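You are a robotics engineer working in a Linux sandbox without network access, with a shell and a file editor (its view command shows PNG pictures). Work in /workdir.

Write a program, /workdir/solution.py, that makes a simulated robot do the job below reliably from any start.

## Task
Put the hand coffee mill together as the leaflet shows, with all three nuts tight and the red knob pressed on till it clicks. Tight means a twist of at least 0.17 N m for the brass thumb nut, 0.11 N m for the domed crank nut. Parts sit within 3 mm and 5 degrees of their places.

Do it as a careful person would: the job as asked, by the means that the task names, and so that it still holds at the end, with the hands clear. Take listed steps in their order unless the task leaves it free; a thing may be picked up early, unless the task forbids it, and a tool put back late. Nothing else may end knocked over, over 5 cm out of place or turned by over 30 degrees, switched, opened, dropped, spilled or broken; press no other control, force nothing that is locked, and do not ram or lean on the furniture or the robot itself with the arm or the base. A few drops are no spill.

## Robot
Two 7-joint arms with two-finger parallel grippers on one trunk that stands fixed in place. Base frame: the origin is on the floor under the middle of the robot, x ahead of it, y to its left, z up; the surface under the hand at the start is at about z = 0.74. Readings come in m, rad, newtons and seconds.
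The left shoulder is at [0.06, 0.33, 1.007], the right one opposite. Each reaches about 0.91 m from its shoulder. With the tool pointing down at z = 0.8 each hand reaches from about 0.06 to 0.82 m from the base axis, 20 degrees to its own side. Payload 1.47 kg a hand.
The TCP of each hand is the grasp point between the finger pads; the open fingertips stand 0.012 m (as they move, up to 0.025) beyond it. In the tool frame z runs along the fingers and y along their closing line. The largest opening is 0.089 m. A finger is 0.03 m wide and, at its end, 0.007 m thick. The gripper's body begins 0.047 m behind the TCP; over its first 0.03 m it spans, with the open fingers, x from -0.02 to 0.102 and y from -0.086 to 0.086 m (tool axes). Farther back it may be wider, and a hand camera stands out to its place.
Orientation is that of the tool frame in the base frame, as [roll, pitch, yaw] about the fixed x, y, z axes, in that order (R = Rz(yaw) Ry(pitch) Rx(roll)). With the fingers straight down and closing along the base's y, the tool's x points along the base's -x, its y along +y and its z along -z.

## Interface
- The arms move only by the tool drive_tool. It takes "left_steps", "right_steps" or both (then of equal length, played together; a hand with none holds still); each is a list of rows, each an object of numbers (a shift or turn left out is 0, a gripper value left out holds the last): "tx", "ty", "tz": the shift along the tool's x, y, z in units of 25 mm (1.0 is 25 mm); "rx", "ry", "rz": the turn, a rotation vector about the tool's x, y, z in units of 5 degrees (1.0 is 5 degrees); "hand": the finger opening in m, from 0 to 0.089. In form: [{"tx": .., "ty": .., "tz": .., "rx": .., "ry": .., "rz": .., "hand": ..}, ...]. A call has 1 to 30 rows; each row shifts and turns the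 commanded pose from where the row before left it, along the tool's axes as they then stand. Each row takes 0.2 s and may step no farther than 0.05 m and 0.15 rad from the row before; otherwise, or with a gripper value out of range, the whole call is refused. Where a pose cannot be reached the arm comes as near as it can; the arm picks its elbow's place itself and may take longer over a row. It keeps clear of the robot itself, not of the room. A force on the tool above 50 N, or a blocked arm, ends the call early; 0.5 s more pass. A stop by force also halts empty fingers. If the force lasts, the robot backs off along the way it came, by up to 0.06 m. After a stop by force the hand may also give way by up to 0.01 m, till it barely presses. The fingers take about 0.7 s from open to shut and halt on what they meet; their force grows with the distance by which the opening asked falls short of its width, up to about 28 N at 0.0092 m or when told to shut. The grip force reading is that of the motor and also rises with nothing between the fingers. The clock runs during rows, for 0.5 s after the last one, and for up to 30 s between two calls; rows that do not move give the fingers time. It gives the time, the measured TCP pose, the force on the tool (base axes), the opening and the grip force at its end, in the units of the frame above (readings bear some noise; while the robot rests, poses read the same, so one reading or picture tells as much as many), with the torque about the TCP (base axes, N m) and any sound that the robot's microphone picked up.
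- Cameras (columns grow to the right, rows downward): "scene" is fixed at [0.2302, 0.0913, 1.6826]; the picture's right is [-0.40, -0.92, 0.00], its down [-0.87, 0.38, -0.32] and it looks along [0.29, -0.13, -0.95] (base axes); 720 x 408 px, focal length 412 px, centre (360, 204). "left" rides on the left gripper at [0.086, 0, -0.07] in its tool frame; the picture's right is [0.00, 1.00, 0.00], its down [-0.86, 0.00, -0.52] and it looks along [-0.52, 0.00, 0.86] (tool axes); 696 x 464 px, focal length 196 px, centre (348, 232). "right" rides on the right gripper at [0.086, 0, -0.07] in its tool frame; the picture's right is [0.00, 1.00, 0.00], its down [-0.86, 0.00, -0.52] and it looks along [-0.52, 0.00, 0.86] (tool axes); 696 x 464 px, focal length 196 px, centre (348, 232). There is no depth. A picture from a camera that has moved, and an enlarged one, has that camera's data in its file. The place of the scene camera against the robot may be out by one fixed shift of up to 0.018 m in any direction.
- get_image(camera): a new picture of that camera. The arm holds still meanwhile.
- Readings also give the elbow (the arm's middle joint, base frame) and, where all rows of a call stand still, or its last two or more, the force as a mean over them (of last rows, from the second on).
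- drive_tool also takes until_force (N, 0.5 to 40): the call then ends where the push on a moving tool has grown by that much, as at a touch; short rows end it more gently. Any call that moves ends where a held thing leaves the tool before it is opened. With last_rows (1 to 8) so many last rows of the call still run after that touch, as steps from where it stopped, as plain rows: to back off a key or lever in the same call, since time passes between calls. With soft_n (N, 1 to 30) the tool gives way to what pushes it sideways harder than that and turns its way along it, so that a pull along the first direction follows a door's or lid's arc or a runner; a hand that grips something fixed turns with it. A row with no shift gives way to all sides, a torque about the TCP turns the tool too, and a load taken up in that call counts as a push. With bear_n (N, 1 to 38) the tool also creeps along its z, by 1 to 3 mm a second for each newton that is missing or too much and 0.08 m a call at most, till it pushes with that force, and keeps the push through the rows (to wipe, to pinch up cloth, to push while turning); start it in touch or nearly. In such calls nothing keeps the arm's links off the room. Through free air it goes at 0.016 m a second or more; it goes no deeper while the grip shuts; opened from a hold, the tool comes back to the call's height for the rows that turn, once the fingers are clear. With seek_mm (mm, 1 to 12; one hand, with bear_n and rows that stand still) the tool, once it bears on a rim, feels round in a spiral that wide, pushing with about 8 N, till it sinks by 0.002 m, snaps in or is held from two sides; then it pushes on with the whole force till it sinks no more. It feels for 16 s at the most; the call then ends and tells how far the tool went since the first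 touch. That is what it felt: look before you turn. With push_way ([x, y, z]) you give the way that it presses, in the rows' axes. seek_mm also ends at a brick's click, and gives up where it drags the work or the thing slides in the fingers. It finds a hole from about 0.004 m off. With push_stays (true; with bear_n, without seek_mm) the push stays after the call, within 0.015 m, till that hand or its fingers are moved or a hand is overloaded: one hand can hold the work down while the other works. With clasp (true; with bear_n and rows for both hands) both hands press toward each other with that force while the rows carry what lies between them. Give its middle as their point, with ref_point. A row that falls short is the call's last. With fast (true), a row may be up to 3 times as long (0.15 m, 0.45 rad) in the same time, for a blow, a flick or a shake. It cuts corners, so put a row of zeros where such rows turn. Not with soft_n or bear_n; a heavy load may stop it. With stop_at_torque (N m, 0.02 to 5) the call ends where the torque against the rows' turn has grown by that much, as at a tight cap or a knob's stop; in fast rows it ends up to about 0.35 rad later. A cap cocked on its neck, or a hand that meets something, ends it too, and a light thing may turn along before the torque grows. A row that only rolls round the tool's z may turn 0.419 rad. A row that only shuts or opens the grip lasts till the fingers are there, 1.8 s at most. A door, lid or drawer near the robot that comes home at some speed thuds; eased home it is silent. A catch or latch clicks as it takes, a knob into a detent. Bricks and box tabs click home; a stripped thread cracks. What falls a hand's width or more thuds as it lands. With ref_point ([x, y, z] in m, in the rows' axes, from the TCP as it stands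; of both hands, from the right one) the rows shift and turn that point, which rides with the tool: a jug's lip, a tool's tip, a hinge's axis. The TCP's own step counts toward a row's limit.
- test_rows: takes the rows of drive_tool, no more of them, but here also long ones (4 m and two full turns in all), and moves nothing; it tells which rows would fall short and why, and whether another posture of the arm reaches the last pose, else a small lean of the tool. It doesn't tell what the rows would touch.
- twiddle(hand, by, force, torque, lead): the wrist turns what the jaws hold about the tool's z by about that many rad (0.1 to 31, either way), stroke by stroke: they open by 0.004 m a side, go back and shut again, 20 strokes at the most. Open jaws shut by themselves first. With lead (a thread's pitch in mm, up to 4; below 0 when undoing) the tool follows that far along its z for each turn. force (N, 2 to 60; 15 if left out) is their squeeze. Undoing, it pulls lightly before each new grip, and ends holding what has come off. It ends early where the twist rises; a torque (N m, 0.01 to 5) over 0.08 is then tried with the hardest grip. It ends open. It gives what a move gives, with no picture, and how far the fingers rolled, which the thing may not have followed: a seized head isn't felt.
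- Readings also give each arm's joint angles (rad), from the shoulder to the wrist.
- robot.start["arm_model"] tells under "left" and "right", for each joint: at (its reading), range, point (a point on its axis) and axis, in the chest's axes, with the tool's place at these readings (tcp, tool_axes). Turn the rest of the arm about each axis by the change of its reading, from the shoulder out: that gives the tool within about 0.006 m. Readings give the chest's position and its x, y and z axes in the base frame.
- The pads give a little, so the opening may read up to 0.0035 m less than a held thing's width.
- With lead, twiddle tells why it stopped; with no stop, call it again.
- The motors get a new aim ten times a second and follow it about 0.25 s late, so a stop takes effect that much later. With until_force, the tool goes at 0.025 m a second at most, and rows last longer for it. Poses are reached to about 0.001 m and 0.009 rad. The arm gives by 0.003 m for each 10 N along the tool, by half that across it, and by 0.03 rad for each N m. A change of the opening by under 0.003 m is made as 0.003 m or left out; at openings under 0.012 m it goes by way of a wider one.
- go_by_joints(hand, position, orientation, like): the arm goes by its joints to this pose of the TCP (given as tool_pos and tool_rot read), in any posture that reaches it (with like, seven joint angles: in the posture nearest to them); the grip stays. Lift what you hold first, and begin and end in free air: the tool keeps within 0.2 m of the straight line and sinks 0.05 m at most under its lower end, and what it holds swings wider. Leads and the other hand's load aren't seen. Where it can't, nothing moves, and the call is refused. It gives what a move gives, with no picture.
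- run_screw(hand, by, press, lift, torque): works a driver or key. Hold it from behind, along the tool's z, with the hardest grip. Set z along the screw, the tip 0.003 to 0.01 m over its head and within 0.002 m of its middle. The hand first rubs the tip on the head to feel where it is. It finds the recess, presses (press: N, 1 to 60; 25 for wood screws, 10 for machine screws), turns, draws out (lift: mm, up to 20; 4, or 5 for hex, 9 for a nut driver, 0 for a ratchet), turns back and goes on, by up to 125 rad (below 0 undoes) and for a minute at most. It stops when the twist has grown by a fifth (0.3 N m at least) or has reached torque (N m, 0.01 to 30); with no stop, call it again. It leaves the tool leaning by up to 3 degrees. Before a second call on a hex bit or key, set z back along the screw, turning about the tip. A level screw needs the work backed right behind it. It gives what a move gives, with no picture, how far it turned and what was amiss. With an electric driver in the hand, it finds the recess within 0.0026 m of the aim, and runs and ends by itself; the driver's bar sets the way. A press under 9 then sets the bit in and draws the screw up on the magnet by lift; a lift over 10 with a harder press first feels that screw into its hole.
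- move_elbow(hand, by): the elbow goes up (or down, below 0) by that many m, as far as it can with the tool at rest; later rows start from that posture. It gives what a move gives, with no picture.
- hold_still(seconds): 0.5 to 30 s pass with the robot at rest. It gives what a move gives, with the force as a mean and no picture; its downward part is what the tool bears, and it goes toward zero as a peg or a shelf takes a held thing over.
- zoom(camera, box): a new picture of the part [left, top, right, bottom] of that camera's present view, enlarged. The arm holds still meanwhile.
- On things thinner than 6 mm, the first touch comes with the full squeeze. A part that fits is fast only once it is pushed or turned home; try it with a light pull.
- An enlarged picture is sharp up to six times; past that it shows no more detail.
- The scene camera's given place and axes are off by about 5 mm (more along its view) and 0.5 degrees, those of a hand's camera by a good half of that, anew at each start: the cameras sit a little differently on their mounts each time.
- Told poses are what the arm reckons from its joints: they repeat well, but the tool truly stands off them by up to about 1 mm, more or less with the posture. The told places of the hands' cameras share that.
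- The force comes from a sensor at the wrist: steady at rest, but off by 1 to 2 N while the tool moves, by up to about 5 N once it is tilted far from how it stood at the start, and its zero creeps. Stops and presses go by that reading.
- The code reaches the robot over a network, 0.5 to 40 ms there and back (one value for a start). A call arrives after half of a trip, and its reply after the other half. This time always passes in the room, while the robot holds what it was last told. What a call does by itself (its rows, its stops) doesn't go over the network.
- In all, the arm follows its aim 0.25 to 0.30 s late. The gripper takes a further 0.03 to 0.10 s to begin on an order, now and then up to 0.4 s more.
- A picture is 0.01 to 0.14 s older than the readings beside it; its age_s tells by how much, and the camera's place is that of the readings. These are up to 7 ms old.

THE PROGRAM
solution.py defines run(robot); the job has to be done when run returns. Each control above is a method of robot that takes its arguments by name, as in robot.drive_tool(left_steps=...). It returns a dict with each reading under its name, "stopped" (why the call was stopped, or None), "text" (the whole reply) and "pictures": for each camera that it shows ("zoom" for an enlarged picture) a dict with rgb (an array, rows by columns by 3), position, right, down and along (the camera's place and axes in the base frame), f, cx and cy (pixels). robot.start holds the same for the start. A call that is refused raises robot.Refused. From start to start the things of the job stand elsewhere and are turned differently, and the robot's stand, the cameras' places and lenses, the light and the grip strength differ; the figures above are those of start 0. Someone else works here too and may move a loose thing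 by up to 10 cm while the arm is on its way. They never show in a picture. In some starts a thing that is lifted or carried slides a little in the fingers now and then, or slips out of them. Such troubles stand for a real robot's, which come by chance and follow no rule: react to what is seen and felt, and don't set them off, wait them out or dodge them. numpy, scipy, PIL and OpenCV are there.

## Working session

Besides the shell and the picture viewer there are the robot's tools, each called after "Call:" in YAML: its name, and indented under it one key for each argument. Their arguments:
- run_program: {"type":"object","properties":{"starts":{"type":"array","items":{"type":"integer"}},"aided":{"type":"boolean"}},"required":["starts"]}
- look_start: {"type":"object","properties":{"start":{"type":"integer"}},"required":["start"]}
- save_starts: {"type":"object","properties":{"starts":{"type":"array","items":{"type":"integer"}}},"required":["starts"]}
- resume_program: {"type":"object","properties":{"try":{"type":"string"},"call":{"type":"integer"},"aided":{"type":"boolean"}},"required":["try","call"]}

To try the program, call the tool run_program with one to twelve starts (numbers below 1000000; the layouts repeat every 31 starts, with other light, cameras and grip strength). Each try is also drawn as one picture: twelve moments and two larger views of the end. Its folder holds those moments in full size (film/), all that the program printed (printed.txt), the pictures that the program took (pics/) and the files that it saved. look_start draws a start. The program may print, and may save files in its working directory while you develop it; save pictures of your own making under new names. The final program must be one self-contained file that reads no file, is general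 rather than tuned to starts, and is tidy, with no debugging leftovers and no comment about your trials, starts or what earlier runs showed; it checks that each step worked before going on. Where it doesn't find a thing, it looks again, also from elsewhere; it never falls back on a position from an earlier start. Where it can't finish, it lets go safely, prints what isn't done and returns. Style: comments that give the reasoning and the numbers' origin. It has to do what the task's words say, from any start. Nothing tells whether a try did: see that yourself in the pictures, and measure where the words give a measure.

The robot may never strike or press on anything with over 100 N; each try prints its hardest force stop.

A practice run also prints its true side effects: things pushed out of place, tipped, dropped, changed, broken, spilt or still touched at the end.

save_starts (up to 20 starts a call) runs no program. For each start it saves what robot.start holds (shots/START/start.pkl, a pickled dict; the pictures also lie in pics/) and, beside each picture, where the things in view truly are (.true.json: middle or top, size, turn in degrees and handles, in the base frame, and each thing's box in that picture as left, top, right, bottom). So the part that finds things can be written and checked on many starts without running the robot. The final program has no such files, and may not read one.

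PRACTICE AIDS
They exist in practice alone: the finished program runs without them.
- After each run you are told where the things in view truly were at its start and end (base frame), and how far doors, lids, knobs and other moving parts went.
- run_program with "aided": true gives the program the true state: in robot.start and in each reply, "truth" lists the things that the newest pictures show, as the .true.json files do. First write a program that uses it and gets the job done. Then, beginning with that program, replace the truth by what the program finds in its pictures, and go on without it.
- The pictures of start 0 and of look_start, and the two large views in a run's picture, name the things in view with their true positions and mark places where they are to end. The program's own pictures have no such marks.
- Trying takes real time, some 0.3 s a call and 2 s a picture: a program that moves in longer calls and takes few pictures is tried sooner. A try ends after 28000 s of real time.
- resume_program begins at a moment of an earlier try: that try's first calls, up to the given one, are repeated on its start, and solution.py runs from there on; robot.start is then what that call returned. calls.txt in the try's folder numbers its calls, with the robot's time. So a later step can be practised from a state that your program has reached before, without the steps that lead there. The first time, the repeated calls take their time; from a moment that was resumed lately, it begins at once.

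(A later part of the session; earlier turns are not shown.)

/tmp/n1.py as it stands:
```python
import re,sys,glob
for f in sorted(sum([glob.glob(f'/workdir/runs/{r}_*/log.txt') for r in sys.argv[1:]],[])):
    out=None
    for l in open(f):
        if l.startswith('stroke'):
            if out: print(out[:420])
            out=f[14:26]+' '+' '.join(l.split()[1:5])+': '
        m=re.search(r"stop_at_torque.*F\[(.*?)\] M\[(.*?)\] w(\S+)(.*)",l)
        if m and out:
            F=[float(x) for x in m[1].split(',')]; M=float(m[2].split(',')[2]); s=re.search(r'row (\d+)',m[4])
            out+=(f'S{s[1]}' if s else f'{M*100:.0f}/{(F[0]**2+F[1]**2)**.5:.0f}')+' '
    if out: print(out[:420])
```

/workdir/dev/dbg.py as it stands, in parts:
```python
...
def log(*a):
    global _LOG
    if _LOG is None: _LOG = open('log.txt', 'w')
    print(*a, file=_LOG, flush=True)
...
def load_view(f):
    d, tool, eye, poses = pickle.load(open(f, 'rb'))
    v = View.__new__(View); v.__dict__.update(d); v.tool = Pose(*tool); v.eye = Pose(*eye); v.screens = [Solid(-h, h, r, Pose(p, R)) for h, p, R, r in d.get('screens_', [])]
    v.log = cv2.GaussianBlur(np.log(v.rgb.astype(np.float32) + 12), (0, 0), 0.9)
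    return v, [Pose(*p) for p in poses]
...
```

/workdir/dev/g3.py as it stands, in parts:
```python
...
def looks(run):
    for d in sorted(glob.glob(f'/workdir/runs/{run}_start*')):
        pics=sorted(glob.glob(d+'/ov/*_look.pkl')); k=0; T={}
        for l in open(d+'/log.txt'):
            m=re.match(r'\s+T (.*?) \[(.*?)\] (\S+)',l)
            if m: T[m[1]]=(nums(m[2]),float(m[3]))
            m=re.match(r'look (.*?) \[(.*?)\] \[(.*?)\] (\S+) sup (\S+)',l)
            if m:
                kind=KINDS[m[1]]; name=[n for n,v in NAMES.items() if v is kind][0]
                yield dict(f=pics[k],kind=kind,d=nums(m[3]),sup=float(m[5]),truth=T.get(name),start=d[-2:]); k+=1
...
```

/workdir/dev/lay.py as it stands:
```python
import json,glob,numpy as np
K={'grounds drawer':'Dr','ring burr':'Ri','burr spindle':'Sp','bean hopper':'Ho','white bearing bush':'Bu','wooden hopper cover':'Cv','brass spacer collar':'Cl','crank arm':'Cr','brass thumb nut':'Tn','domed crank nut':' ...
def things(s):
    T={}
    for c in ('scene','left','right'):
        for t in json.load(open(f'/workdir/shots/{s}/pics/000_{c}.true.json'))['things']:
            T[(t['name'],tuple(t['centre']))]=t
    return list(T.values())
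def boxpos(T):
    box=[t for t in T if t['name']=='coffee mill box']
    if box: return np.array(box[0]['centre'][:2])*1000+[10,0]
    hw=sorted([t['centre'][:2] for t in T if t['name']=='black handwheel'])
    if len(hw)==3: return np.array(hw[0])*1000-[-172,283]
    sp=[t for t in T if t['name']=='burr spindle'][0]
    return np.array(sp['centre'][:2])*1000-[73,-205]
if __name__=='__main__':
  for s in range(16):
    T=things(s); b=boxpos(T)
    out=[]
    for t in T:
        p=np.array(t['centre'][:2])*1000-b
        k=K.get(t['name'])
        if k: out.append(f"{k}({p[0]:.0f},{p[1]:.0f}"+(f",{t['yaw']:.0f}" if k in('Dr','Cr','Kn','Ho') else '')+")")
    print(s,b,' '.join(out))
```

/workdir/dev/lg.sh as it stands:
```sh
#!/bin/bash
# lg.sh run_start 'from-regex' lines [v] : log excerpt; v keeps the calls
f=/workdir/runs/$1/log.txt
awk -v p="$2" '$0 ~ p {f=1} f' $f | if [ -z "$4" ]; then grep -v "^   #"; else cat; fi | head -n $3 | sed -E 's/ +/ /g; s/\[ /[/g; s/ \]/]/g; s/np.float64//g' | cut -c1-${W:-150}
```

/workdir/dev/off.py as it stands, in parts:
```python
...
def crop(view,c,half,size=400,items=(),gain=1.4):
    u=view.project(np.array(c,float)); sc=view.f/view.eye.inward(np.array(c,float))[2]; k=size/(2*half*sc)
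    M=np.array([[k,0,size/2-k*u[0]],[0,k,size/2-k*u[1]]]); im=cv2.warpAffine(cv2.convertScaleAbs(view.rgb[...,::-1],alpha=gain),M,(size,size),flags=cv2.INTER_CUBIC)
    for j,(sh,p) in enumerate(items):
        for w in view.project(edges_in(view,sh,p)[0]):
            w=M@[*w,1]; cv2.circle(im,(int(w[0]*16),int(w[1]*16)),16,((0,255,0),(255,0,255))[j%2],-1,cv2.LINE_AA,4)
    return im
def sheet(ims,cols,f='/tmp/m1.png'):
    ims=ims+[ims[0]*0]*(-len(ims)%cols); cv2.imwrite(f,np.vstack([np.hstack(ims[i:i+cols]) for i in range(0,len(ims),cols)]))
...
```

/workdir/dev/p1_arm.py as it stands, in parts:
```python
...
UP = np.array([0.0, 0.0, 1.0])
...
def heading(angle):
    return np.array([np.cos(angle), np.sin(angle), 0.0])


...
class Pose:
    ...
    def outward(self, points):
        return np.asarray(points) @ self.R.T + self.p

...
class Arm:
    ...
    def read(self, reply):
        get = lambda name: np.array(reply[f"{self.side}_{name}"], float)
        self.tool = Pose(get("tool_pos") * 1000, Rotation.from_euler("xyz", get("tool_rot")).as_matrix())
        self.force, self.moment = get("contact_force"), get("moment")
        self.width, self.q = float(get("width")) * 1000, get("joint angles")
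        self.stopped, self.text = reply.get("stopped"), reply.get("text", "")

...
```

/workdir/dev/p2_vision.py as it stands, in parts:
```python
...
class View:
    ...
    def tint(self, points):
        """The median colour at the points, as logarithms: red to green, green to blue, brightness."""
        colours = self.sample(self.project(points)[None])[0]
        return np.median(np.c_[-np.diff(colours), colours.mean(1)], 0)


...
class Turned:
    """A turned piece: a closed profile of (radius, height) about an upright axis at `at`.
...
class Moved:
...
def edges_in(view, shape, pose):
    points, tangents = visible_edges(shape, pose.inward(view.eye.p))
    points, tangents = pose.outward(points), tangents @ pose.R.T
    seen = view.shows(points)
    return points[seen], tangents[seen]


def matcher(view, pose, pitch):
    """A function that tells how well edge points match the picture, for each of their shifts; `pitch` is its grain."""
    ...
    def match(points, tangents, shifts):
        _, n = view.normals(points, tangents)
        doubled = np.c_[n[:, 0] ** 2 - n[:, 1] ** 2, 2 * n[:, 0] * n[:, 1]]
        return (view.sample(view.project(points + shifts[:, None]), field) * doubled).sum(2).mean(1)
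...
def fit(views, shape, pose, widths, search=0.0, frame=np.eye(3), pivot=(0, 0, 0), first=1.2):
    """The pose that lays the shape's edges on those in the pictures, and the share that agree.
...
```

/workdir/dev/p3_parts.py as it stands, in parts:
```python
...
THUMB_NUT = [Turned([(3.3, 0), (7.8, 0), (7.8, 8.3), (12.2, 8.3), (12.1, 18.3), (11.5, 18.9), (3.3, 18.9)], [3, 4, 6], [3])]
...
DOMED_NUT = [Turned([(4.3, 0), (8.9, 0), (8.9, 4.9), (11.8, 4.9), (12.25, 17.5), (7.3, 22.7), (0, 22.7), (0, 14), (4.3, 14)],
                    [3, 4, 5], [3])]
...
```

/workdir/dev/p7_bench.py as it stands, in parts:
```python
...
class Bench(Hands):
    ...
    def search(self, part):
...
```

```bash
cd /workdir; cat dev/x6.py; cat dev/off.py; cat dev/t6.py; cat dev/ed.py; sed -n 28,50p dev/p2_vision.py; cat dev/d3.py | head -30
```

```text
def run(robot):
    """drop experiment: every part is let go on its way, and pictured where it lands"""
    spy = Spy(robot); job = Job(spy); job.survey(); save(job, 1)
    rng = np.random.default_rng(int(abs(robot.start['left_tool_pos'][0]) * 1e6 + abs(job.mill.p[0]) * 100) % 100000)
    seats = {drawer: Pose([-161, 0, 60]), ring: Pose([0, 0, 73]), spindle: Pose([0, 0, 56]), hopper: Pose([0, 0, 85], yawed(deg(-45))),
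             thumb_nut: Pose([-49, 49, 96]), bush: Pose([0, 0, 126]), cover: Pose([0, 0, 135]), collar: Pose([0, 0, 149]),
             crank: Pose([0, 0, 160], yawed(deg(-70))), domed_nut: Pose([0, 0, 179]), knob: Pose([0, -80, 170])}
    names = {v: k for k, v in NAMES.items()}
    for kind, seat in seats.items():
        part = job.part(kind)
        try:
            goals = kind.alike(job.mill @ seat)
            plan = job.plan(part, goals, 50 * UP)
            if not plan: continue
            arm = job.pick(part, *plan)
            if rng.random() < 0.25:
                arm.load = None; arm.drive([arm.aim + 10 * UP], hand=kind.opening + 6)
            else:
                goal, q = job.choose(arm, goals, 50 * UP)
                end = goal @ arm.held.inverse() + 60 * UP
                high = arm.aim + max(0, min(end.p[2] - arm.aim.p[2], rng.uniform(60, 160))) * UP
                arm.move(high)
                p, R, _, _ = arm.forward(np.linspace(arm.q, q[0] if np.ndim(q) > 1 else q, 60))
                room = clearance(arm, np.linspace(arm.q, q, 60), arm.width, job.solids(arm, part), arm.held.outward(kind.skin))
                n = int(rng.uniform(8, 50)); n = min([n] + [i - 5 for i in np.flatnonzero(room < 15) if i > 6])
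                path = list(map(Pose, p[1:n + 4], R[1:n + 4]))
                arm.follow(path[:-4])
                arm.load = None
                arm.drive(path[-4:], hand=kind.opening + 8)
            at = (arm.tool @ arm.held).outward(kind.middle); part.lost = True
            arm.read(spy.hold_still(seconds=3))
            eye = np.array([min(at[0], job.room.p[0] + 40), at[1], BENCH + 330])
            arm = job.vantage(eye) or job.vantage(eye + [-40, 0, 70]); arm.grip(WIDE_OPEN)
            ts = [t for t in spy.last.get('truth') or [] if t['name'] == names[kind]]
            others = [o.middle for o in job.parts if o is not part and o.kind is kind]
            ts = [t for t in ts if all(np.linalg.norm(np.array(t['centre'][:2]) * 1000 - o[:2]) > 8 for o in others)]
            if not ts: log('DROP', kind.name, 'from', at, 'unseen'); continue
            t = ts[0]; c = np.array(t['centre']) * 1000
            log('DROP', kind.name, 'from', at, 'to', c, t['yaw'], np.array(t['size']) * 1000, 'pic', _N[0] + 1)
            show('wide', arm.picture(WIDE))
            r = np.linalg.norm(t['size'][:2]) * 500
            job.parts.append(Part(Kind('rest', REST, WOOD, [post(r, t['size'][2] * 1000)]), Pose(c - t['size'][2] * 500 * UP)))
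            point = c + rng.normal(0, 3, 3); n = 0
            sides = sorted((150 * heading(deg(a)) for a in (180, 125, 235, 90, 270)), key=lambda side: side @ (job.mill.p - point))
            for side in [0] + sides:
                arm = job.vantage(point + side + 240 * UP) or job.vantage(point + side + 320 * UP)
                if arm: show('drop', arm.look(point, kind.radius + 30), (kind.shape, Pose(point))); n += 1
                if n == 3: break
        except (Trouble, robot.Refused) as e:
            log('TROUBLE', kind.name, e)
            try: job.clear_hands()
            except (Trouble, robot.Refused) as e: log('TROUBLE', e); break
import sys,glob,json
sys.path.insert(0,'/workdir/dev')
exec(''.join(open(f).read() for f in sorted(glob.glob('/workdir/dev/p[1-9]_*.py'))+['/workdir/dev/dbg.py','/workdir/dev/truth.py']))
import lay
log=print
class Fake:
    Refused=KeyError
    def __init__(s,n): s.start=pickle.load(open(f'/workdir/shots/{n}/start.pkl','rb'))
def rim(view, pose, r, z, at=(0,0), reach=1.2, quiet=False, arc=None):
    """circle fit in the plane z of the part frame"""
    c=np.array([at[0],at[1],z],float); a=np.linspace(0,2*np.pi,120,endpoint=False)
    for rc in np.geomspace(reach,0.25,8):
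        d=np.c_[np.cos(a),np.sin(a),0*a]; P=pose.outward(c+r*d); T=np.c_[-np.sin(a),np.cos(a),0*a]@pose.R.T
        ok=view.shows(P); sc=view.f/view.eye.inward(P)[:,2].mean()
        uv,n=view.normals(P,T); off,st=view.nearest_edges(uv,n,max(rc*sc,1.5))
        J=np.array([((view.project(P+1e-3*m)-uv)*n).sum(1)*1e3/sc for m in (pose.R[:,0],pose.R[:,1],d@pose.R.T)]).T
        x=robust_step(J,off/sc,ok*(st>0.015)*1.0,rc/2.5,np.zeros(3),[5,5,5]); c[:2]+=x[:2]; r+=x[2]
    e=pose.inward(view.eye.p)-c
    if not quiet: print(f'  z{z} r {r:.2f} centre {c[:2]} eye {e} inl {np.mean(ok*(st>0.015)*(abs(off/sc)<.12)):.2f}')
    return c,r,e
def V(run,n): return load_view(glob.glob(f'/workdir/runs/{run}_*/ov/{n:03d}_*.pkl')[0] if isinstance(run,str) else glob.glob(f'/workdir/runs/{run:03d}_*/ov/{n:03d}_*.pkl')[0])
def crop(view,c,half,size=400,items=(),gain=1.4):
    u=view.project(np.array(c,float)); sc=view.f/view.eye.inward(np.array(c,float))[2]; k=size/(2*half*sc)
    M=np.array([[k,0,size/2-k*u[0]],[0,k,size/2-k*u[1]]]); im=cv2.warpAffine(cv2.convertScaleAbs(view.rgb[...,::-1],alpha=gain),M,(size,size),flags=cv2.INTER_CUBIC)
    for j,(sh,p) in enumerate(items):
        for w in view.project(edges_in(view,sh,p)[0]):
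            w=M@[*w,1]; cv2.circle(im,(int(w[0]*16),int(w[1]*16)),16,((0,255,0),(255,0,255))[j%2],-1,cv2.LINE_AA,4)
    return im
def sheet(ims,cols,f='/tmp/m1.png'):
    ims=ims+[ims[0]*0]*(-len(ims)%cols); cv2.imwrite(f,np.vstack([np.hstack(ims[i:i+cols]) for i in range(0,len(ims),cols)]))
def tri(views, pose, r, z, at=(0,0), reach=1.0):
    A=[];b=[];R=[]
    for v in views:
        c,rr,e=rim(v,pose,r,z,at,reach,True); d=unit(e); M=np.eye(3)-np.outer(d,d); A.append(M); b.append(M@c); R.append((rr,e[2]))
    x=np.linalg.lstsq(np.vstack(A),np.concatenate(b),rcond=None)[0]
    print('  tri',x,'r',np.array([rr*(1-(x[2]-z)/h) for rr,h in R]),'res',np.array([np.linalg.norm(M@x-y) for M,y in zip(A,b)])); return x
def V2(run,n):
    """start-0 view of the old runs with the parallax-corrected camera"""
    v,P=V(run,n); T=pickle.load(open('/workdir/dev/camtruth.pkl','rb'))
    side='left' if v.tool.inward(v.eye.p)[0]<85 else 'right'
    old=v.eye; v.eye=v.tool@Pose(*T[0,side])
    return v,[Pose(p.p+(lambda q:(lambda d:v.eye.p+d*(q[2]-v.eye.p[2])/d[2]-q)(v.eye.R@old.inward(q)))(p.p+20*UP),p.R) for p in P]
def offline(f):
    d=pickle.load(open(f,'rb')); r=Fake(0); r.start=d['start']; job,step=restore(Job,r,f)
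    for a in job.arms:
        a.tool=a.aim; a.q=a.postures([a.aim])[0][0]
    return job
# offline: planning for whole layouts
from off import *
import lay
import off; off.log=lambda *a:None
for s in map(int,sys.argv[1:]):
    T=lay.things(s); b=lay.boxpos(T)
    if s in (5,9,10): b={5:(670,-35),9:(670,-35),10:(720,15)}[s]
    job=Job(Fake(s)); job.mill=job.room=Pose([*b,BENCH]); job.parts=[true_part(t) for t in T if t['name'] in NAMES]
    job.parts.append(Part(rest,job.part(spindle).pose-12*UP)); out=[]; t0=time.time()
    back=np.array([-1.,0,0])
    S=[(drawer,0,Pose([-87,0,13]),74*back+5*UP,Pose([-63,0,11.5]))]+[(k,n,Pose([x,y,z],yawed(deg(w))),(d+9)*UP,None) for k,n,x,y,z,w,d in
       [(ring,0,0,0,73,0,13),(spindle,0,0,0,56,0,41),(hopper,0,0,0,85,-45,99),(thumb_nut,0,-49.4,49.4,96.5,0,7),(thumb_nut,1,49.4,-49.4,96.5,0,7),(bush,0,0,0,126,0,58),(cover,0,0,0,135,0,49),(collar,0,0,0,149,0,35),(crank,0,0,0,159.5,-50,25),(domed_nut,0,0,0,179,0,6),(knob,0,0,-80,169.5,0,26)]]
    cor=[p.kind.name[:5] for p in job.loose() if p.kind is not drawer and DRAWER_WAY.at(job.mill).distance(p.pose.outward(p.kind.skin)).min()<0]
    for p in job.loose():
        if p.kind is not drawer and DRAWER_WAY.at(job.mill).distance(p.pose.outward(p.kind.skin)).min()<0:
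            g=job.spots(p,ALL_ROUND); pl=g and job.plan(p,g,HOVER*UP); out.append(f'aside {p.kind.name[:5]} {bool(pl)}'); p.pose=g[0]
    for k,n,seat,way,end in S:
        try: p=job.part(k,n)
        except IndexError: out.append(k.name+' unseen'); continue
        costs=[]; off.log=lambda *a:costs.append(a)
        pl=job.plan(p,k.alike(job.mill@seat),way); c=costs[-1]
        if c[2]>9 or k is knob: out.append(f'{k.name[:5]} {c[2]} {c[3]}')
        if not pl:
            g=job.spots(p,ALL_ROUND); out.append(f'(aside {g and job.plan(p,g,HOVER*UP) and costs[-1][2:]})')
            if k is ring: job.part(spindle).lost=True; job.plan(p,k.alike(job.mill@seat),way); out.append(str(costs[-1])); job.part(spindle).lost=False
        p.pose=job.mill@(end or seat); p.seat=end or seat
        if k is thumb_nut:
            job.stroke(p,p.pose.p-4*UP); out.append('st '+' '.join(map(str,costs[-1][1:])))
        if k is domed_nut:
            place = job.mill @ Pose([0, 0, CRANK_SEAT], yawed(CRANK_YAW)); point, way = place.outward([CRANK_LENGTH, -9.55, 3.5]), -70 * place.R[:, 1]
            poses = [Pose(point - 26 * R[:, 2], R) for R in (attitude(deg(bearing), deg(lean)) for lean in (80, 70) for bearing in (10, 0, 20))]
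            arm,pose,q=job.best(poses,0,way,job.part(crank),arms=job.arms[1:],extra=.5*np.arange(6)); arm.tool,arm.width=pose,0; arm.q=arm.solve([pose],[q])[0][0]; job.helper=arm
            job.stroke(p,p.pose.p-7*UP); out.append(f'blk {poses.index(pose)} st '+' '.join(map(str,costs[-1][1:]))); job.helper=None; job.part(crank).pose=place
    print(s,b,f'{time.time()-t0:.0f}s',' | '.join(out),flush=True)
def edit(f, *pairs):
    f='/workdir/dev/'+f; s=open(f).read()
    for a,b in pairs:
        if isinstance(a,tuple):
            assert s.count(a[0])==1,(f,a,s.count(a[0])); i=s.index(a[0]); j=s.index(a[1],i) if a[1] else len(s); s=s[:i]+b+s[j:]
        else:
            assert s.count(a)==1,(f,a,s.count(a)); s=s.replace(a,b)
    open(f,'w').write(s)
        # In the logarithm an edge is as strong in the arm's shadow as in full light.
        self.log = cv2.GaussianBlur(np.log(self.rgb.astype(np.float32) + 12), (0, 0), 0.9)

    def project(self, points, eye=None):
        v = (eye or self.eye).inward(points)
        return self.centre + self.f * v[..., :2] / np.maximum(v[..., 2:], 1)

    def sample(self, uv, image=None):
        uv = uv.astype(np.float32)
        return cv2.remap(self.log if image is None else image, uv[..., 0], uv[..., 1],
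                         cv2.INTER_LINEAR, borderMode=cv2.BORDER_REPLICATE)

    def shows(self, points):
        """Which points lie in the picture and not behind the hand."""
        uv = self.project(points)
        seen = ((uv > 4) & (uv < np.array(self.rgb.shape[1::-1]) - 5)).all(1)
        eye = self.tool.inward(self.eye.p)
        ray = self.tool.inward(points) - eye + 1e-6
        for low, high in hand_blocks(self.width + 1)[:-2]:
            a, b = (low - [1, 0, 0] - eye) / ray, (high + [1, 0, 1] - eye) / ray
            enter, leave = np.minimum(a, b).max(1), np.maximum(a, b).min(1)
            seen &= (enter > leave) | (enter > 1) | (leave < 0)
        for screen in self.screens:
exec(open('/workdir/dev/d1.py').read().split("if __name__")[0])
D=drops()
for i in range(int(sys.argv[1]),len(D),2):
    g=D[i]; kind=g['kind']; t0=time.time(); view=load_view(g['wide'])[0]
    st=pickle.load(open(sorted(glob.glob(f"/workdir/runs/043_start{g['start']}/state_*.pkl"),key=len)[-1],'rb')); M=Pose(*st['mill'])
    S=[]; bench,mill=Chart(view),Chart(view,M.p)
    box=lambda p: np.abs(M.inward(p)[:2]).max()<HALF_BOX
    for stance in kind.stances:
        if not 0.1 < abs(stance.R[2, 2]) < 0.995:
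            S+=bench.sightings(kind,stance,lambda p: not box(p))
            for h in (LID,140,170) if np.linalg.norm((view.eye.p-M.p)[:2])<200 else ():
                S+=mill.sightings(kind,stance+h*UP,box)
    S.sort(key=lambda s:-s[0]); pts=[]
    for s,_,p in S:
        m=p.outward(kind.middle)
        if all(np.linalg.norm(m-o)>12 for _,o in pts): pts.append((s,m))
    k=[j for j,(s,m) in enumerate(pts) if np.linalg.norm(m-g['c'])<20]
    print(i,kind.name[:6],'rank',k[:1],*['%.2f'%s for s,_ in pts[:4]], k and (pts[k[0]][1]-g['c']).round(),'moved %.0f'%np.linalg.norm((g['c']-g['frm'])[:2]),f'{time.time()-t0:.0f}s',flush=True)
```

```bash
cd /workdir; W=200 dev/lg.sh 048_start102 '== tighten the second' 60 | grep -v "^ T" | cut -c1-170 | head -40; for s in 93 95 96 97 102 104 108; do W=200 dev/lg.sh 048_start$s '== press the knob' 400 v | grep -E "bear_n|^knob|crank at|T red" | tail -7 | sed -E 's/.push_way.: \[[^]]*\]//' | cut -c1-130; echo; done | head -60; python3 /tmp/n1.py 048 | cut -c1-200
```

```text
== tighten the second thumb nut call 246 clock 472.2 real 857 cpu 106
plan thumb nut 4.5 ('right', 30, -127)
look thumb nut [467.34 -106.79 740.] [-0.49 -0.39 0.] 0.0 sup 0.68 colour 0.95 [0.68 0.7 0.68]
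TROUBLE tighten the second thumb nut this is the domed nut, not a thumb nut 
mill? [667.8 -34.69 740.] 0.9 match 0.56 sup 0.59
== tighten the second thumb nut call 255 clock 488.7 real 882 cpu 112
plan thumb nut 4.5 ('right', 30, -143)
look thumb nut [388.2 -270.81 740.] [-2.54 1.4 0.] -0.0 sup 0.60 colour 0.91 [0.6 0.62 0.58]
TROUBLE tighten the second thumb nut this is the domed nut, not a thumb nut 
mill? [667.15 -34.43 740.] 0.9 match 0.56 sup 0.57
== tighten the second thumb nut call 263 clock 504.4 real 903 cpu 117
plan thumb nut 4.5 ('right', 30, -127)
look thumb nut [467.46 -106.87 740.] [0.12 -0.08 0.] -0.0 sup 0.73 colour 0.95 [0.73 0.73 0.73]
look thumb nut [468.11 -106.97 740.] [0.64 -0.1 -0.] -0.0 sup 0.86 colour 0.95 [0.86 0.85]
gauge thumb nut [0.31 0.03 0.08] [0. -0. -0.] sup [0.84 0.77 0.87 0.87] 
gauge thumb nut [0.24 -0. -0.2] [0. -0. 0.] sup [0.84 0.85 0.79 0.86] 
mill [667.16 -32.58 740.] [0.01 1.85 0.] 1.1 sup 0.56
insert thumb nut 0 [0. 0. 0.] short 4.8 [0.1 -0.6 0.3] lag [0.24 0.25 0.] off [0.24 0.37 0.]
insert thumb nut 1 [0. 0. 0.] short 0.7 [0.2 -0.2 1.2] lag [0.33 -0.15 0.] off [-0.35 0.07 0.]
after thumb nut [0.05 -0.1 1.4] sup 0.85
stroke right 30.0 [96. 48.] 4.8
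nut [48.28 -48.56 97.74] sup 0.84
nut [48.39 -48.55 97.92] sup 0.88
nut [47.92 -48.49 96.93] sup 0.83
nut [47.71 -48.72 95.65] sup 0.88
nut [47.13 -49.53 94.31] sup 0.89
nut [47.22 -49.8 93.93] sup 0.88
nut [47.05 -50.53 92.99] sup 0.88
nut [46.65 -50.46 92.06] sup 0.89
nut [45.8 -52.25 91.17] sup 0.90
nut [46.16 -52.15 91.43] sup 0.88
nut [46.39 -52.4 91.6] sup 0.83
== put the bush on call 352 clock 669.5 real 1262 cpu 127
plan bush 11.3 ('left', 30, -7)
look bush [399.22 -172.69 740.] [-0.71 0.61 -0.] -0.0 sup 0.94 colour 0.84 [0.94 0.94 0.94]
look bush [399.53 -173.19 740.] [0.31 -0.5 -0.] -0.0 sup 0.91 colour 0.57 [0.91 0.91]
gauge bush [-0.42 0.04 -0.57] [-0. -0. 0.] sup [0.82 0.85 0.85 0.65] 
gauge bush [0.07 -0.04 -0.17] [-0. -0. -0.] sup [0.86 0.88 0.89 0.67] 
mill [666.93 -36.86 740.] [2.42 -0.93 0.] -0.3 sup 0.52
 #555 t1051.0 r drive 8 {'bear_n': 21, } p[670. -118.8 968.2] F[0.1, -6.1, 20.6] M[-0.1, 0.13, 0.04] w0.0 heard: snap
 T red crank knob [667. -119. 920.] -160.0 [28. 28. 38.]
 T red crank knob [662. -117. 925.] -163.0 [28. 28. 38.]
crank at -92.26269610811468 [-0.29 -0.29 159.5] sup 0.37
 T red crank knob [662. -115. 926.] -163.0 [28. 28. 38.]
 T red crank knob [665. -115. 926.] -161.0 [28. 28. 38.]
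crank at -90.24561199249818 [-0.45 1.02 159.5] sup 0.35

 #615 t1103.5 r drive 8 {'bear_n': 8, } p[667.4 -115.9 971.3] F[-1.0, -1.0, 7.8] M[-0.17, -0.05, -0.07] w0.0
 T red crank knob [664. -117. 924.] -159.0 [28. 28. 38.]
 #616 t1105.6 r drive 8 {'bear_n': 12, } p[668. -116.5 970.3] F[-0.9, -2.4, 12.1] M[-0.16, -0.02, -0.05] w0.0
 #617 t1107.8 r drive 8 {'bear_n': 15, } p[668.4 -117.2 968.5] F[-1.0, -3.4, 15.2] M[-0.21, 0.02, -0.03] w0.0 heard: snap
 T red crank knob [666. -118. 921.] -159.0 [28. 28. 38.]
 T red crank knob [663. -116. 926.] -161.0 [28. 28. 38.]
crank at -91.9185812553403 [-0.38 -0.61 159.5] sup 0.44

 T red crank knob [663. -20. 922.] 162.0 [28. 28. 38.]
 #554 t1074.0 l drive 8 {'bear_n': 18, } p[667.5 -23.5 967.1] F[-0.1, -2.7, 17.4] M[-0.04, 0.02, -0.01] w0.0 heard: snap
 T red crank knob [662. -18. 926.] 162.0 [28. 28. 38.]
crank at -92.66095302487274 [-0.27 0.33 159.5] sup 0.36
 T red crank knob [665. -16. 927.] 163.0 [28. 28. 38.]
 T red crank knob [668. -16. 927.] 166.0 [28. 28. 38.]
crank at -89.52476184524845 [0.53 0.7 159.5] sup 0.35

 #572 t1065.4 r drive 8 {'bear_n': 8, } p[718.7 -15.5 972.] F[-0.7, -1.9, 8.1] M[0.0, 0.02, 0.01] w0.0
 T red crank knob [715. -17. 924.] -153.0 [28. 28. 38.]
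 #573 t1067.5 r drive 8 {'bear_n': 12, } p[720. -15.9 970.9] F[-0.3, -2.5, 11.6] M[-0.04, 0.05, 0.01] w0.0
 T red crank knob [717. -18. 923.] -153.0 [28. 28. 38.]
 #574 t1069.7 r drive 8 {'bear_n': 15, } p[720.3 -16.9 969.6] F[-0.3, -3.2, 14.5] M[-0.03, 0.05, 0.03] w0.0 heard: snap
 T red crank knob [714. -16. 926.] -155.0 [28. 28. 38.]
crank at -91.89390928640931 [-0.05 -0.18 159.5] sup 0.38

 T red crank knob [664. -120. 924.] -140.0 [28. 28. 38.]
 #581 t1116.3 r drive 8 {'bear_n': 12, } p[668.3 -119. 970.3] F[0.5, -2.5, 11.4] M[-0.11, 0.25, 0.03] w0.0
 #582 t1118.5 r drive 8 {'bear_n': 15, } p[669.3 -119.3 969.8] F[0.6, -3.5, 14.3] M[-0.14, 0.22, 0.03] w0.0
 T red crank knob [666. -120. 922.] -140.0 [28. 28. 38.]
 #583 t1120.7 r drive 8 {'bear_n': 18, } p[670.3 -120.5 968.] F[0.5, -4.4, 17.3] M[-0.14, 0.21, 0.04] w0.0 heard: snap
 T red crank knob [663. -118. 925.] -143.0 [28. 28. 38.]
crank at -90.8851201596255 [-0.48 -1.14 159.5] sup 0.43

 T red crank knob [713. -118. 924.] -158.0 [28. 28. 38.]
 #540 t1001.4 r drive 8 {'bear_n': 12, } p[717.5 -117.3 970.7] F[-0.2, -1.4, 12.2] M[-0.09, 0.07, -0.03] w0.0
 #541 t1003.6 r drive 8 {'bear_n': 15, } p[718. -117.8 969.9] F[0.3, -2.1, 15.1] M[-0.05, 0.12, -0.01] w0.0
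 T red crank knob [714. -119. 922.] -158.0 [28. 28. 38.]
 #542 t1005.7 r drive 8 {'bear_n': 18, } p[718.8 -118.6 968.9] F[-0.3, -3.2, 17.7] M[-0.01, 0.1, 0.02] w0.0 heard: snap
 T red crank knob [713. -117. 926.] -159.0 [28. 28. 38.]
crank at -91.01915293937417 [-0.15 -0.18 159.5] sup 0.41

 #537 t989.6 l drive 8 {'bear_n': 18, } p[667.2 -22.5 967.7] F[0.0, -2.9, 17.8] M[0.03, 0.1, 0.0] w0.0 heard: snap
 T red crank knob [661. -18. 926.] 160.0 [28. 28. 38.]
crank at -94.11761190367038 [0.87 -0.46 159.5] sup 0.37
 T red crank knob [662. -15. 927.] 161.0 [28. 28. 38.]
 T red crank knob [667. -15. 927.] 165.0 [28. 28. 38.]
 T red crank knob [667. -17. 926.] 165.0 [28. 28. 38.]
crank at -90.31008456053576 [0.76 -0.12 159.5] sup 0.40

048_start102 left 30.0 [ 24.: 2/6 3/6 3/3 4/5 3/4 S12 S7 S7 
048_start102 right 30.0 [96. 48.]: 2/1 -1/1 1/5 -3/3 2/8 0/1 5/4 S10 S3 S3 
048_start102 left 30.0 [-16. -96.]: 3/1 4/0 3/1 4/0 3/2 3/3 4/1 5/1 5/1 5/0 S4 S5 S5 
048_start104 left 30.0 [ 24.: -17/2 -16/5 -15/3 -19/2 -14/4 S8 S3 S3 
048_start104 right 30.0 [80. 48.]: 3/1 9/3 7/1 3/2 0/1 3/1 S6 S8 S10 
048_start104 left 30.0 [-16. -80.]: -14/2 -13/2 -12/2 -12/1 -12/2 -9/2 -13/2 -13/1 -2/2 S7 S4 S4 
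048_start108 left 20.0 [ 24.: -2/5 1/4 -2/5 -1/3 0/5 S4 S6 S6 
048_start108 right 30.0 [88. 48.]: -5/1 -3/3 0/0 -2/3 -2/3 -3/1 S4 S6 S7 
048_start108 left 20.0 [ 0.: -6/3 -3/3 -2/4 -3/5 -2/5 -2/5 -2/3 S6 S4 S4 
048_start93/ left 30.0 [ 24.: 3/4 4/3 4/3 4/6 4/4 3/3 S4 S5 S6 
048_start93/ right 30.0 [96. 48.]: 3/5 2/3 2/1 4/4 3/4 3/1 S9 S3 S3 
048_start93/ left 30.0 [-16. -96.]: 6/2 4/1 3/2 3/2 4/3 6/3 5/2 6/2 9/2 S8 S4 S4 
048_start94/ left 30.0 [ 16.: -5/4 -2/4 4/5 -4/3 1/5 S7 S3 S3 
048_start94/ right 40.0 [80. 48.]: -9/5 -5/4 -11/7 -8/4 -11/3 -6/7 S7 S9 S10 
048_start95/ left 30.0 [ 24.: -5/5 -3/4 -3/6 -3/4 -5/3 S4 S5 S5 
048_start95/ right 30.0 [96. 48.]: -7/4 -11/1 -6/1 -8/3 -6/3 -6/4 S9 S3 S3 
048_start95/ left 30.0 [-16. -96.]: -4/2 -5/1 -2/0 -4/1 -4/1 -4/1 -6/1 -8/1 -9/1 S5 S4 S4 
048_start96/ left 20.0 [ 24.: 2/3 0/5 4/3 2/3 3/3 S5 S7 S6 
048_start96/ right 30.0 [88. 48.]: -7/2 -7/2 -10/1 -6/3 -9/2 -6/5 S8 S10 S10 
048_start96/ left 20.0 [ 0.: 3/3 5/1 5/4 5/3 3/3 4/4 4/5 S6 S6 S6 
048_start97/ left 30.0 [ 16.: 3/3 1/4 2/4 -2/3 4/4 S10 S5 S6 
048_start97/ right 40.0 [80. 40.]: 1/3 1/3 0/4 1/1 -1/2 -1/1 S7 S6 S8 
048_start97/ left 30.0 [-16. -88.]: 2/2 3/1 4/2 3/1 3/2 0/2 4/2 2/2 2/2 S8 S4 S4 
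```

```bash
cd /workdir; cat > /tmp/n2.py <<'EOF'
import re,sys,glob,numpy as np
np.set_printoptions(precision=2,suppress=True)
num=lambda s:np.array([float(x) for x in re.findall(r'-?\d+\.?\d*',s)])
for f in sorted(glob.glob(f'/workdir/runs/{sys.argv[1]}_*/log.txt')):
    L=open(f).read().split('\n'); out=[]; nut=None; T={}
    calls=[]
    for i,l in enumerate(L):
        if l.startswith('== '): 
            if out: print(f[14:26],name[-22:],' '.join(out))
            out=[]; name=l[3:].split(' call')[0]
        m=re.match(r'   T (brass thumb nut|domed crank nut) \[(.*?)\]',l)
        if m: nut=num(m.group(2))
        if 'torque grew' in l:
            nx=[x for x in L[i+1:i+12] if x.startswith('   #')][0]
            g=lambda x:[num(re.search(k+r'\[(.*?)\]',x).group(1)) for k in (' p',' F',' M')]
            p,F,M=g(l); _,F0,M0=g(nx)
            dF=F-F0; dM=M-M0
            out.append('%.2f(%.2f,F%.0f)'%(dM[2]+np.cross((p-nut)/1000,dF)[2],dM[2],np.linalg.norm(dF[:2])))
    if out: print(f[14:26],name[-22:],' '.join(out))
EOF
python3 /tmp/n2.py 048; grep -m3 "torque grew" runs/048_start104/log.txt | cut -c1-420
```

```text
048_start102 en the first thumb nut 0.11(0.10,F3) 0.12(0.11,F2) 0.13(0.13,F1)
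048_start102 n the second thumb nut -0.23(-0.23,F1) -0.11(-0.11,F1) -0.13(-0.13,F0)
048_start102 tighten the domed nut -0.01(-0.01,F1) 0.01(0.01,F1) -0.03(-0.03,F1)
048_start104 en the first thumb nut 0.08(0.08,F0) 0.14(0.14,F1) 0.04(0.04,F1)
048_start104 n the second thumb nut -0.19(-0.19,F1) -0.16(-0.16,F2) -0.21(-0.21,F0)
048_start104 tighten the domed nut -0.01(-0.01,F1) -0.04(-0.04,F1) 0.02(0.02,F1)
048_start108 en the first thumb nut -0.15(-0.15,F0) -0.24(-0.24,F1) -0.21(-0.21,F0)
048_start108 n the second thumb nut -0.25(-0.24,F2) -0.16(-0.16,F1) -0.22(-0.21,F2)
048_start108 tighten the domed nut 0.03(0.03,F0) -0.01(-0.01,F1) 0.02(0.02,F1)
048_start93/ en the first thumb nut -0.17(-0.16,F3) 0.21(0.21,F1) 0.11(0.11,F1)
048_start93/ n the second thumb nut -0.18(-0.17,F1) -0.01(-0.01,F1) -0.20(-0.19,F1)
048_start93/ tighten the domed nut -0.02(-0.02,F1) -0.04(-0.05,F2) 0.00(0.00,F1)
048_start94/ en the first thumb nut -0.24(-0.24,F1) 0.05(0.05,F1) 0.06(0.05,F2)
048_start94/ n the second thumb nut -0.12(-0.12,F1) -0.23(-0.22,F1) -0.03(-0.03,F0)
048_start95/ en the first thumb nut 0.01(0.01,F0) 0.03(0.04,F1) 0.17(0.17,F1)
048_start95/ n the second thumb nut -0.16(-0.15,F1) 0.11(0.11,F1) -0.00(0.00,F1)
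048_start95/ tighten the domed nut 0.01(0.01,F0) -0.00(-0.01,F1) -0.07(-0.07,F1)
048_start96/ en the first thumb nut -0.20(-0.20,F1) 0.13(0.13,F1) 0.02(0.02,F1)
048_start96/ n the second thumb nut -0.19(-0.18,F1) -0.18(-0.19,F2) -0.06(-0.06,F1)
048_start96/ tighten the domed nut -0.01(-0.01,F1) 0.01(0.01,F0) -0.02(-0.02,F1)
048_start97/ en the first thumb nut 0.01(0.01,F0) 0.11(0.11,F1) 0.11(0.10,F1)
048_start97/ n the second thumb nut -0.05(-0.05,F0) -0.20(-0.20,F0) -0.25(-0.26,F2)
048_start97/ tighten the domed nut -0.03(-0.04,F1) -0.04(-0.04,F1) -0.01(-0.02,F2)
   #212 t407.8 l drive 16 {'stop_at_torque': 0.24} p[662.7  16.8 866.5] F[1.1, -0.3, 1.0] M[0.06, 0.21, 0.08] w23.2 stopped in row 8 (left hand): the torque grew by the amount asked; the commanded pose is now the measured one
   #216 t412.1 l drive 16 {'stop_at_torque': 0.24} p[663.4  13.3 867. ] F[-1.5, -1.0, 2.5] M[0.16, 0.02, 0.18] w23.2 stopped in row 3 (left hand): the torque grew by the amount asked; the commanded pose is now the measured one
   #220 t415.2 l drive 16 {'stop_at_torque': 0.24} p[663.6  13.2 867.2] F[-0.5, -0.1, 1.2] M[0.06, -0.14, 0.07] w23.2 stopped in row 3 (left hand): the torque grew by the amount asked; the commanded pose is now the measured one
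```

```bash
cd /workdir/dev; cat > t11.py <<'EOF'
from off import *
import re
ims=[]
for f in sorted(glob.glob('/workdir/runs/04[68]_*/log.txt')):
    d=os.path.dirname(f); looks=sorted(glob.glob(d+'/ov/*_look.pkl')); L=[l for l in open(f) if l.startswith('look ')]
    if len(looks)!=len(L): print('skip',d,len(looks),len(L)); continue
    for l,k in zip(L,looks):
        if ' nut ' not in l[:16]: continue
        v,(p,)=load_view(k)
        if v.tool.p[2]<800 or p.tilt>0.3 or float(l.split('sup ')[1][:4])<0.4: continue
        r=[]
        for shape in (THUMB_NUT,DOMED_NUT):
            q,s=fit([v],shape,p,[2,2,0,0,0,0],search=2); r.append(s)
        c=[]
        for rad,z in ((3.3,18.9),(7.3,22.7)):
            sh=[Turned([(0,z-1),(rad,z-1),(rad,z),(0,z)],[2])]
            pts,t=edges_in(v,sh,p); m=matcher(v,p,0.3); sft=np.mgrid[-1:1.1:.25,-1:1.1:.25,0:1].reshape(3,-1).T
            c.append(m(pts,t,sft).max() if len(pts) else 0)
        ring_=lambda r,z:p.outward([r*heading(a)+z*UP for a in np.arange(0,6.28,.3)])
        dark=v.tint(np.vstack([ring_(r_,18.9) for r_ in (1,2)]))[2]-v.tint(np.vstack([ring_(r_,18.9) for r_ in (4.5,5.5)]))[2]
        print(d[-8:],k[-12:-9],l[5:10],'th %.2f do %.2f | hole %.2f cap %.2f | dark %.2f'%(*r,*c,dark))
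        ims.append(crop(v,p.outward([0,0,15]),18,150))
sheet(ims[:50],10)
EOF
python3 t11.py
```

```text
start100 050 thumb th 0.75 do 0.63 | hole 0.90 cap 0.08 | dark 0.01
start100 067 thumb th 0.72 do 0.55 | hole 0.89 cap 0.01 | dark -0.43
start100 134 domed th 0.62 do 0.75 | hole 0.02 cap 0.51 | dark 0.00
start100 196 domed th 0.69 do 0.82 | hole 0.09 cap 0.80 | dark -0.01
start108 015 thumb th 0.79 do 0.61 | hole 0.90 cap 0.04 | dark -0.49
start108 042 thumb th 0.77 do 0.53 | hole 0.91 cap 0.03 | dark -0.32
start108 056 thumb th 0.78 do 0.66 | hole 0.93 cap -0.08 | dark -0.61
start108 096 domed th 0.63 do 0.80 | hole 0.03 cap 0.77 | dark 0.01
_start93 039 thumb th 0.78 do 0.70 | hole 0.86 cap 0.01 | dark 0.16
_start93 053 thumb th 0.73 do 0.56 | hole 0.91 cap 0.04 | dark -0.16
_start97 039 thumb th 0.72 do 0.57 | hole 0.84 cap 0.08 | dark 0.26
_start97 054 thumb th 0.81 do 0.62 | hole 0.86 cap -0.02 | dark -0.49
_start98 049 thumb th 0.68 do 0.57 | hole 0.88 cap 0.06 | dark -0.30
_start98 063 thumb th 0.74 do 0.66 | hole 0.89 cap 0.13 | dark 0.26
_start98 102 domed th 0.57 do 0.86 | hole 0.08 cap 0.70 | dark 0.08
start102 049 thumb th 0.73 do 0.72 | hole 0.91 cap 0.02 | dark -0.46
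start102 064 thumb th 0.66 do 0.76 | hole 0.88 cap 0.07 | dark -0.20
start102 067 thumb th 0.62 do 0.81 | hole 0.10 cap 0.63 | dark 0.03
start102 070 thumb th 0.72 do 0.75 | hole 0.88 cap 0.06 | dark -0.16
start102 112 domed th 0.62 do 0.76 | hole 0.02 cap 0.61 | dark -0.06
start104 046 thumb th 0.81 do 0.66 | hole 0.85 cap 0.18 | dark 0.25
start104 061 thumb th 0.82 do 0.66 | hole 0.91 cap 0.03 | dark -0.47
start104 102 domed th 0.69 do 0.82 | hole 0.07 cap 0.80 | dark -0.02
start108 015 thumb th 0.78 do 0.57 | hole 0.89 cap 0.09 | dark -0.43
start108 042 thumb th 0.74 do 0.58 | hole 0.91 cap 0.03 | dark -0.27
start108 057 thumb th 0.68 do 0.69 | hole 0.91 cap -0.06 | dark -0.49
start108 098 domed th 0.64 do 0.80 | hole 0.05 cap 0.80 | dark 0.00
_start93 047 thumb th 0.80 do 0.69 | hole 0.90 cap 0.13 | dark 0.22
_start93 063 thumb th 0.77 do 0.67 | hole 0.86 cap 0.12 | dark 0.12
_start93 104 domed th 0.71 do 0.74 | hole 0.05 cap 0.80 | dark -0.01
_start94 049 thumb th 0.75 do 0.53 | hole 0.89 cap 0.02 | dark -0.30
_start94 071 thumb th 0.80 do 0.59 | hole 0.92 cap -0.01 | dark -0.56
_start94 123 domed th 0.59 do 0.85 | hole 0.04 cap 0.87 | dark -0.02
_start94 126 domed th 0.72 do 0.83 | hole 0.04 cap 0.80 | dark 0.01
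_start94 129 domed th 0.67 do 0.83 | hole 0.06 cap 0.76 | dark 0.02
_start94 132 domed th 0.65 do 0.84 | hole 0.04 cap 0.75 | dark 0.01
_start94 135 domed th 0.68 do 0.81 | hole 0.03 cap 0.76 | dark 0.02
_start94 138 domed th 0.67 do 0.84 | hole 0.03 cap 0.78 | dark 0.00
_start94 141 domed th 0.69 do 0.85 | hole 0.05 cap 0.75 | dark 0.01
_start94 147 domed th 0.68 do 0.80 | hole 0.05 cap 0.78 | dark 0.02
_start94 150 domed th 0.67 do 0.80 | hole 0.02 cap 0.79 | dark 0.01
_start94 153 domed th 0.70 do 0.82 | hole 0.03 cap 0.78 | dark 0.02
_start94 156 domed th 0.67 do 0.77 | hole 0.03 cap 0.76 | dark 0.01
_start94 159 domed th 0.70 do 0.81 | hole 0.04 cap 0.75 | dark 0.02
_start94 162 domed th 0.69 do 0.78 | hole 0.04 cap 0.77 | dark 0.01
_start94 165 domed th 0.67 do 0.83 | hole 0.03 cap 0.77 | dark 0.01
_start94 168 domed th 0.73 do 0.85 | hole 0.02 cap 0.79 | dark 0.01
_start94 174 domed th 0.67 do 0.85 | hole 0.03 cap 0.78 | dark 0.01
_start94 177 domed th 0.65 do 0.80 | hole 0.05 cap 0.75 | dark 0.02
_start94 180 domed th 0.65 do 0.83 | hole 0.03 cap 0.77 | dark 0.02
_start94 183 domed th 0.70 do 0.85 | hole 0.05 cap 0.79 | dark 0.02
_start94 186 domed th 0.65 do 0.82 | hole 0.05 cap 0.78 | dark 0.00
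_start94 189 domed th 0.68 do 0.83 | hole 0.05 cap 0.78 | dark 0.02
_start94 192 domed th 0.68 do 0.83 | hole 0.06 cap 0.75 | dark 0.01
_start94 201 domed th 0.67 do 0.82 | hole 0.15 cap 0.85 | dark -0.02
_start94 204 domed th 0.68 do 0.80 | hole 0.03 cap 0.75 | dark 0.02
_start94 207 domed th 0.68 do 0.81 | hole 0.05 cap 0.78 | dark 0.02
_start94 210 domed th 0.69 do 0.79 | hole 0.05 cap 0.75 | dark 0.01
_start94 213 domed th 0.66 do 0.80 | hole 0.05 cap 0.79 | dark 0.02
_start94 216 domed th 0.79 do 0.80 | hole 0.03 cap 0.77 | dark 0.03
_start94 219 domed th 0.69 do 0.82 | hole 0.04 cap 0.77 | dark 0.01
_start94 222 domed th 0.76 do 0.81 | hole 0.05 cap 0.76 | dark 0.02
_start94 228 domed th 0.71 do 0.81 | hole 0.02 cap 0.75 | dark -0.00
_start94 231 domed th 0.66 do 0.77 | hole 0.04 cap 0.75 | dark 0.01
_start94 234 domed th 0.74 do 0.79 | hole 0.07 cap 0.78 | dark 0.02
_start94 237 domed th 0.71 do 0.80 | hole 0.06 cap 0.79 | dark 0.02
_start94 240 domed th 0.68 do 0.80 | hole 0.05 cap 0.78 | dark 0.03
_start94 243 domed th 0.66 do 0.84 | hole 0.06 cap 0.77 | dark 0.02
_start94 246 domed th 0.73 do 0.84 | hole 0.05 cap 0.76 | dark 0.01
_start94 249 domed th 0.67 do 0.80 | hole 0.05 cap 0.75 | dark 0.01
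_start94 255 domed th 0.69 do 0.81 | hole 0.03 cap 0.76 | dark 0.01
_start95 049 thumb th 0.70 do 0.56 | hole 0.89 cap 0.01 | dark -0.20
_start95 064 thumb th 0.64 do 0.60 | hole 0.90 cap 0.03 | dark -0.10
_start95 105 domed th 0.67 do 0.80 | hole 0.06 cap 0.90 | dark -0.00
_start95 113 domed th 0.66 do 0.79 | hole 0.03 cap 0.91 | dark 0.02
_start96 025 domed th 0.74 do 0.84 | hole 0.07 cap 0.87 | dark 0.00
_start96 052 thumb th 0.83 do 0.73 | hole 0.89 cap 0.03 | dark -0.44
_start96 067 thumb th 0.69 do 0.55 | hole 0.89 cap 0.03 | dark -0.30
_start96 108 domed th 0.68 do 0.85 | hole 0.05 cap 0.72 | dark 0.00
_start97 050 thumb th 0.72 do 0.62 | hole 0.78 cap 0.08 | dark 0.24
_start97 065 thumb th 0.83 do 0.65 | hole 0.80 cap -0.02 | dark -0.47
_start97 106 domed th 0.60 do 0.74 | hole 0.04 cap 0.63 | dark 0.06
```

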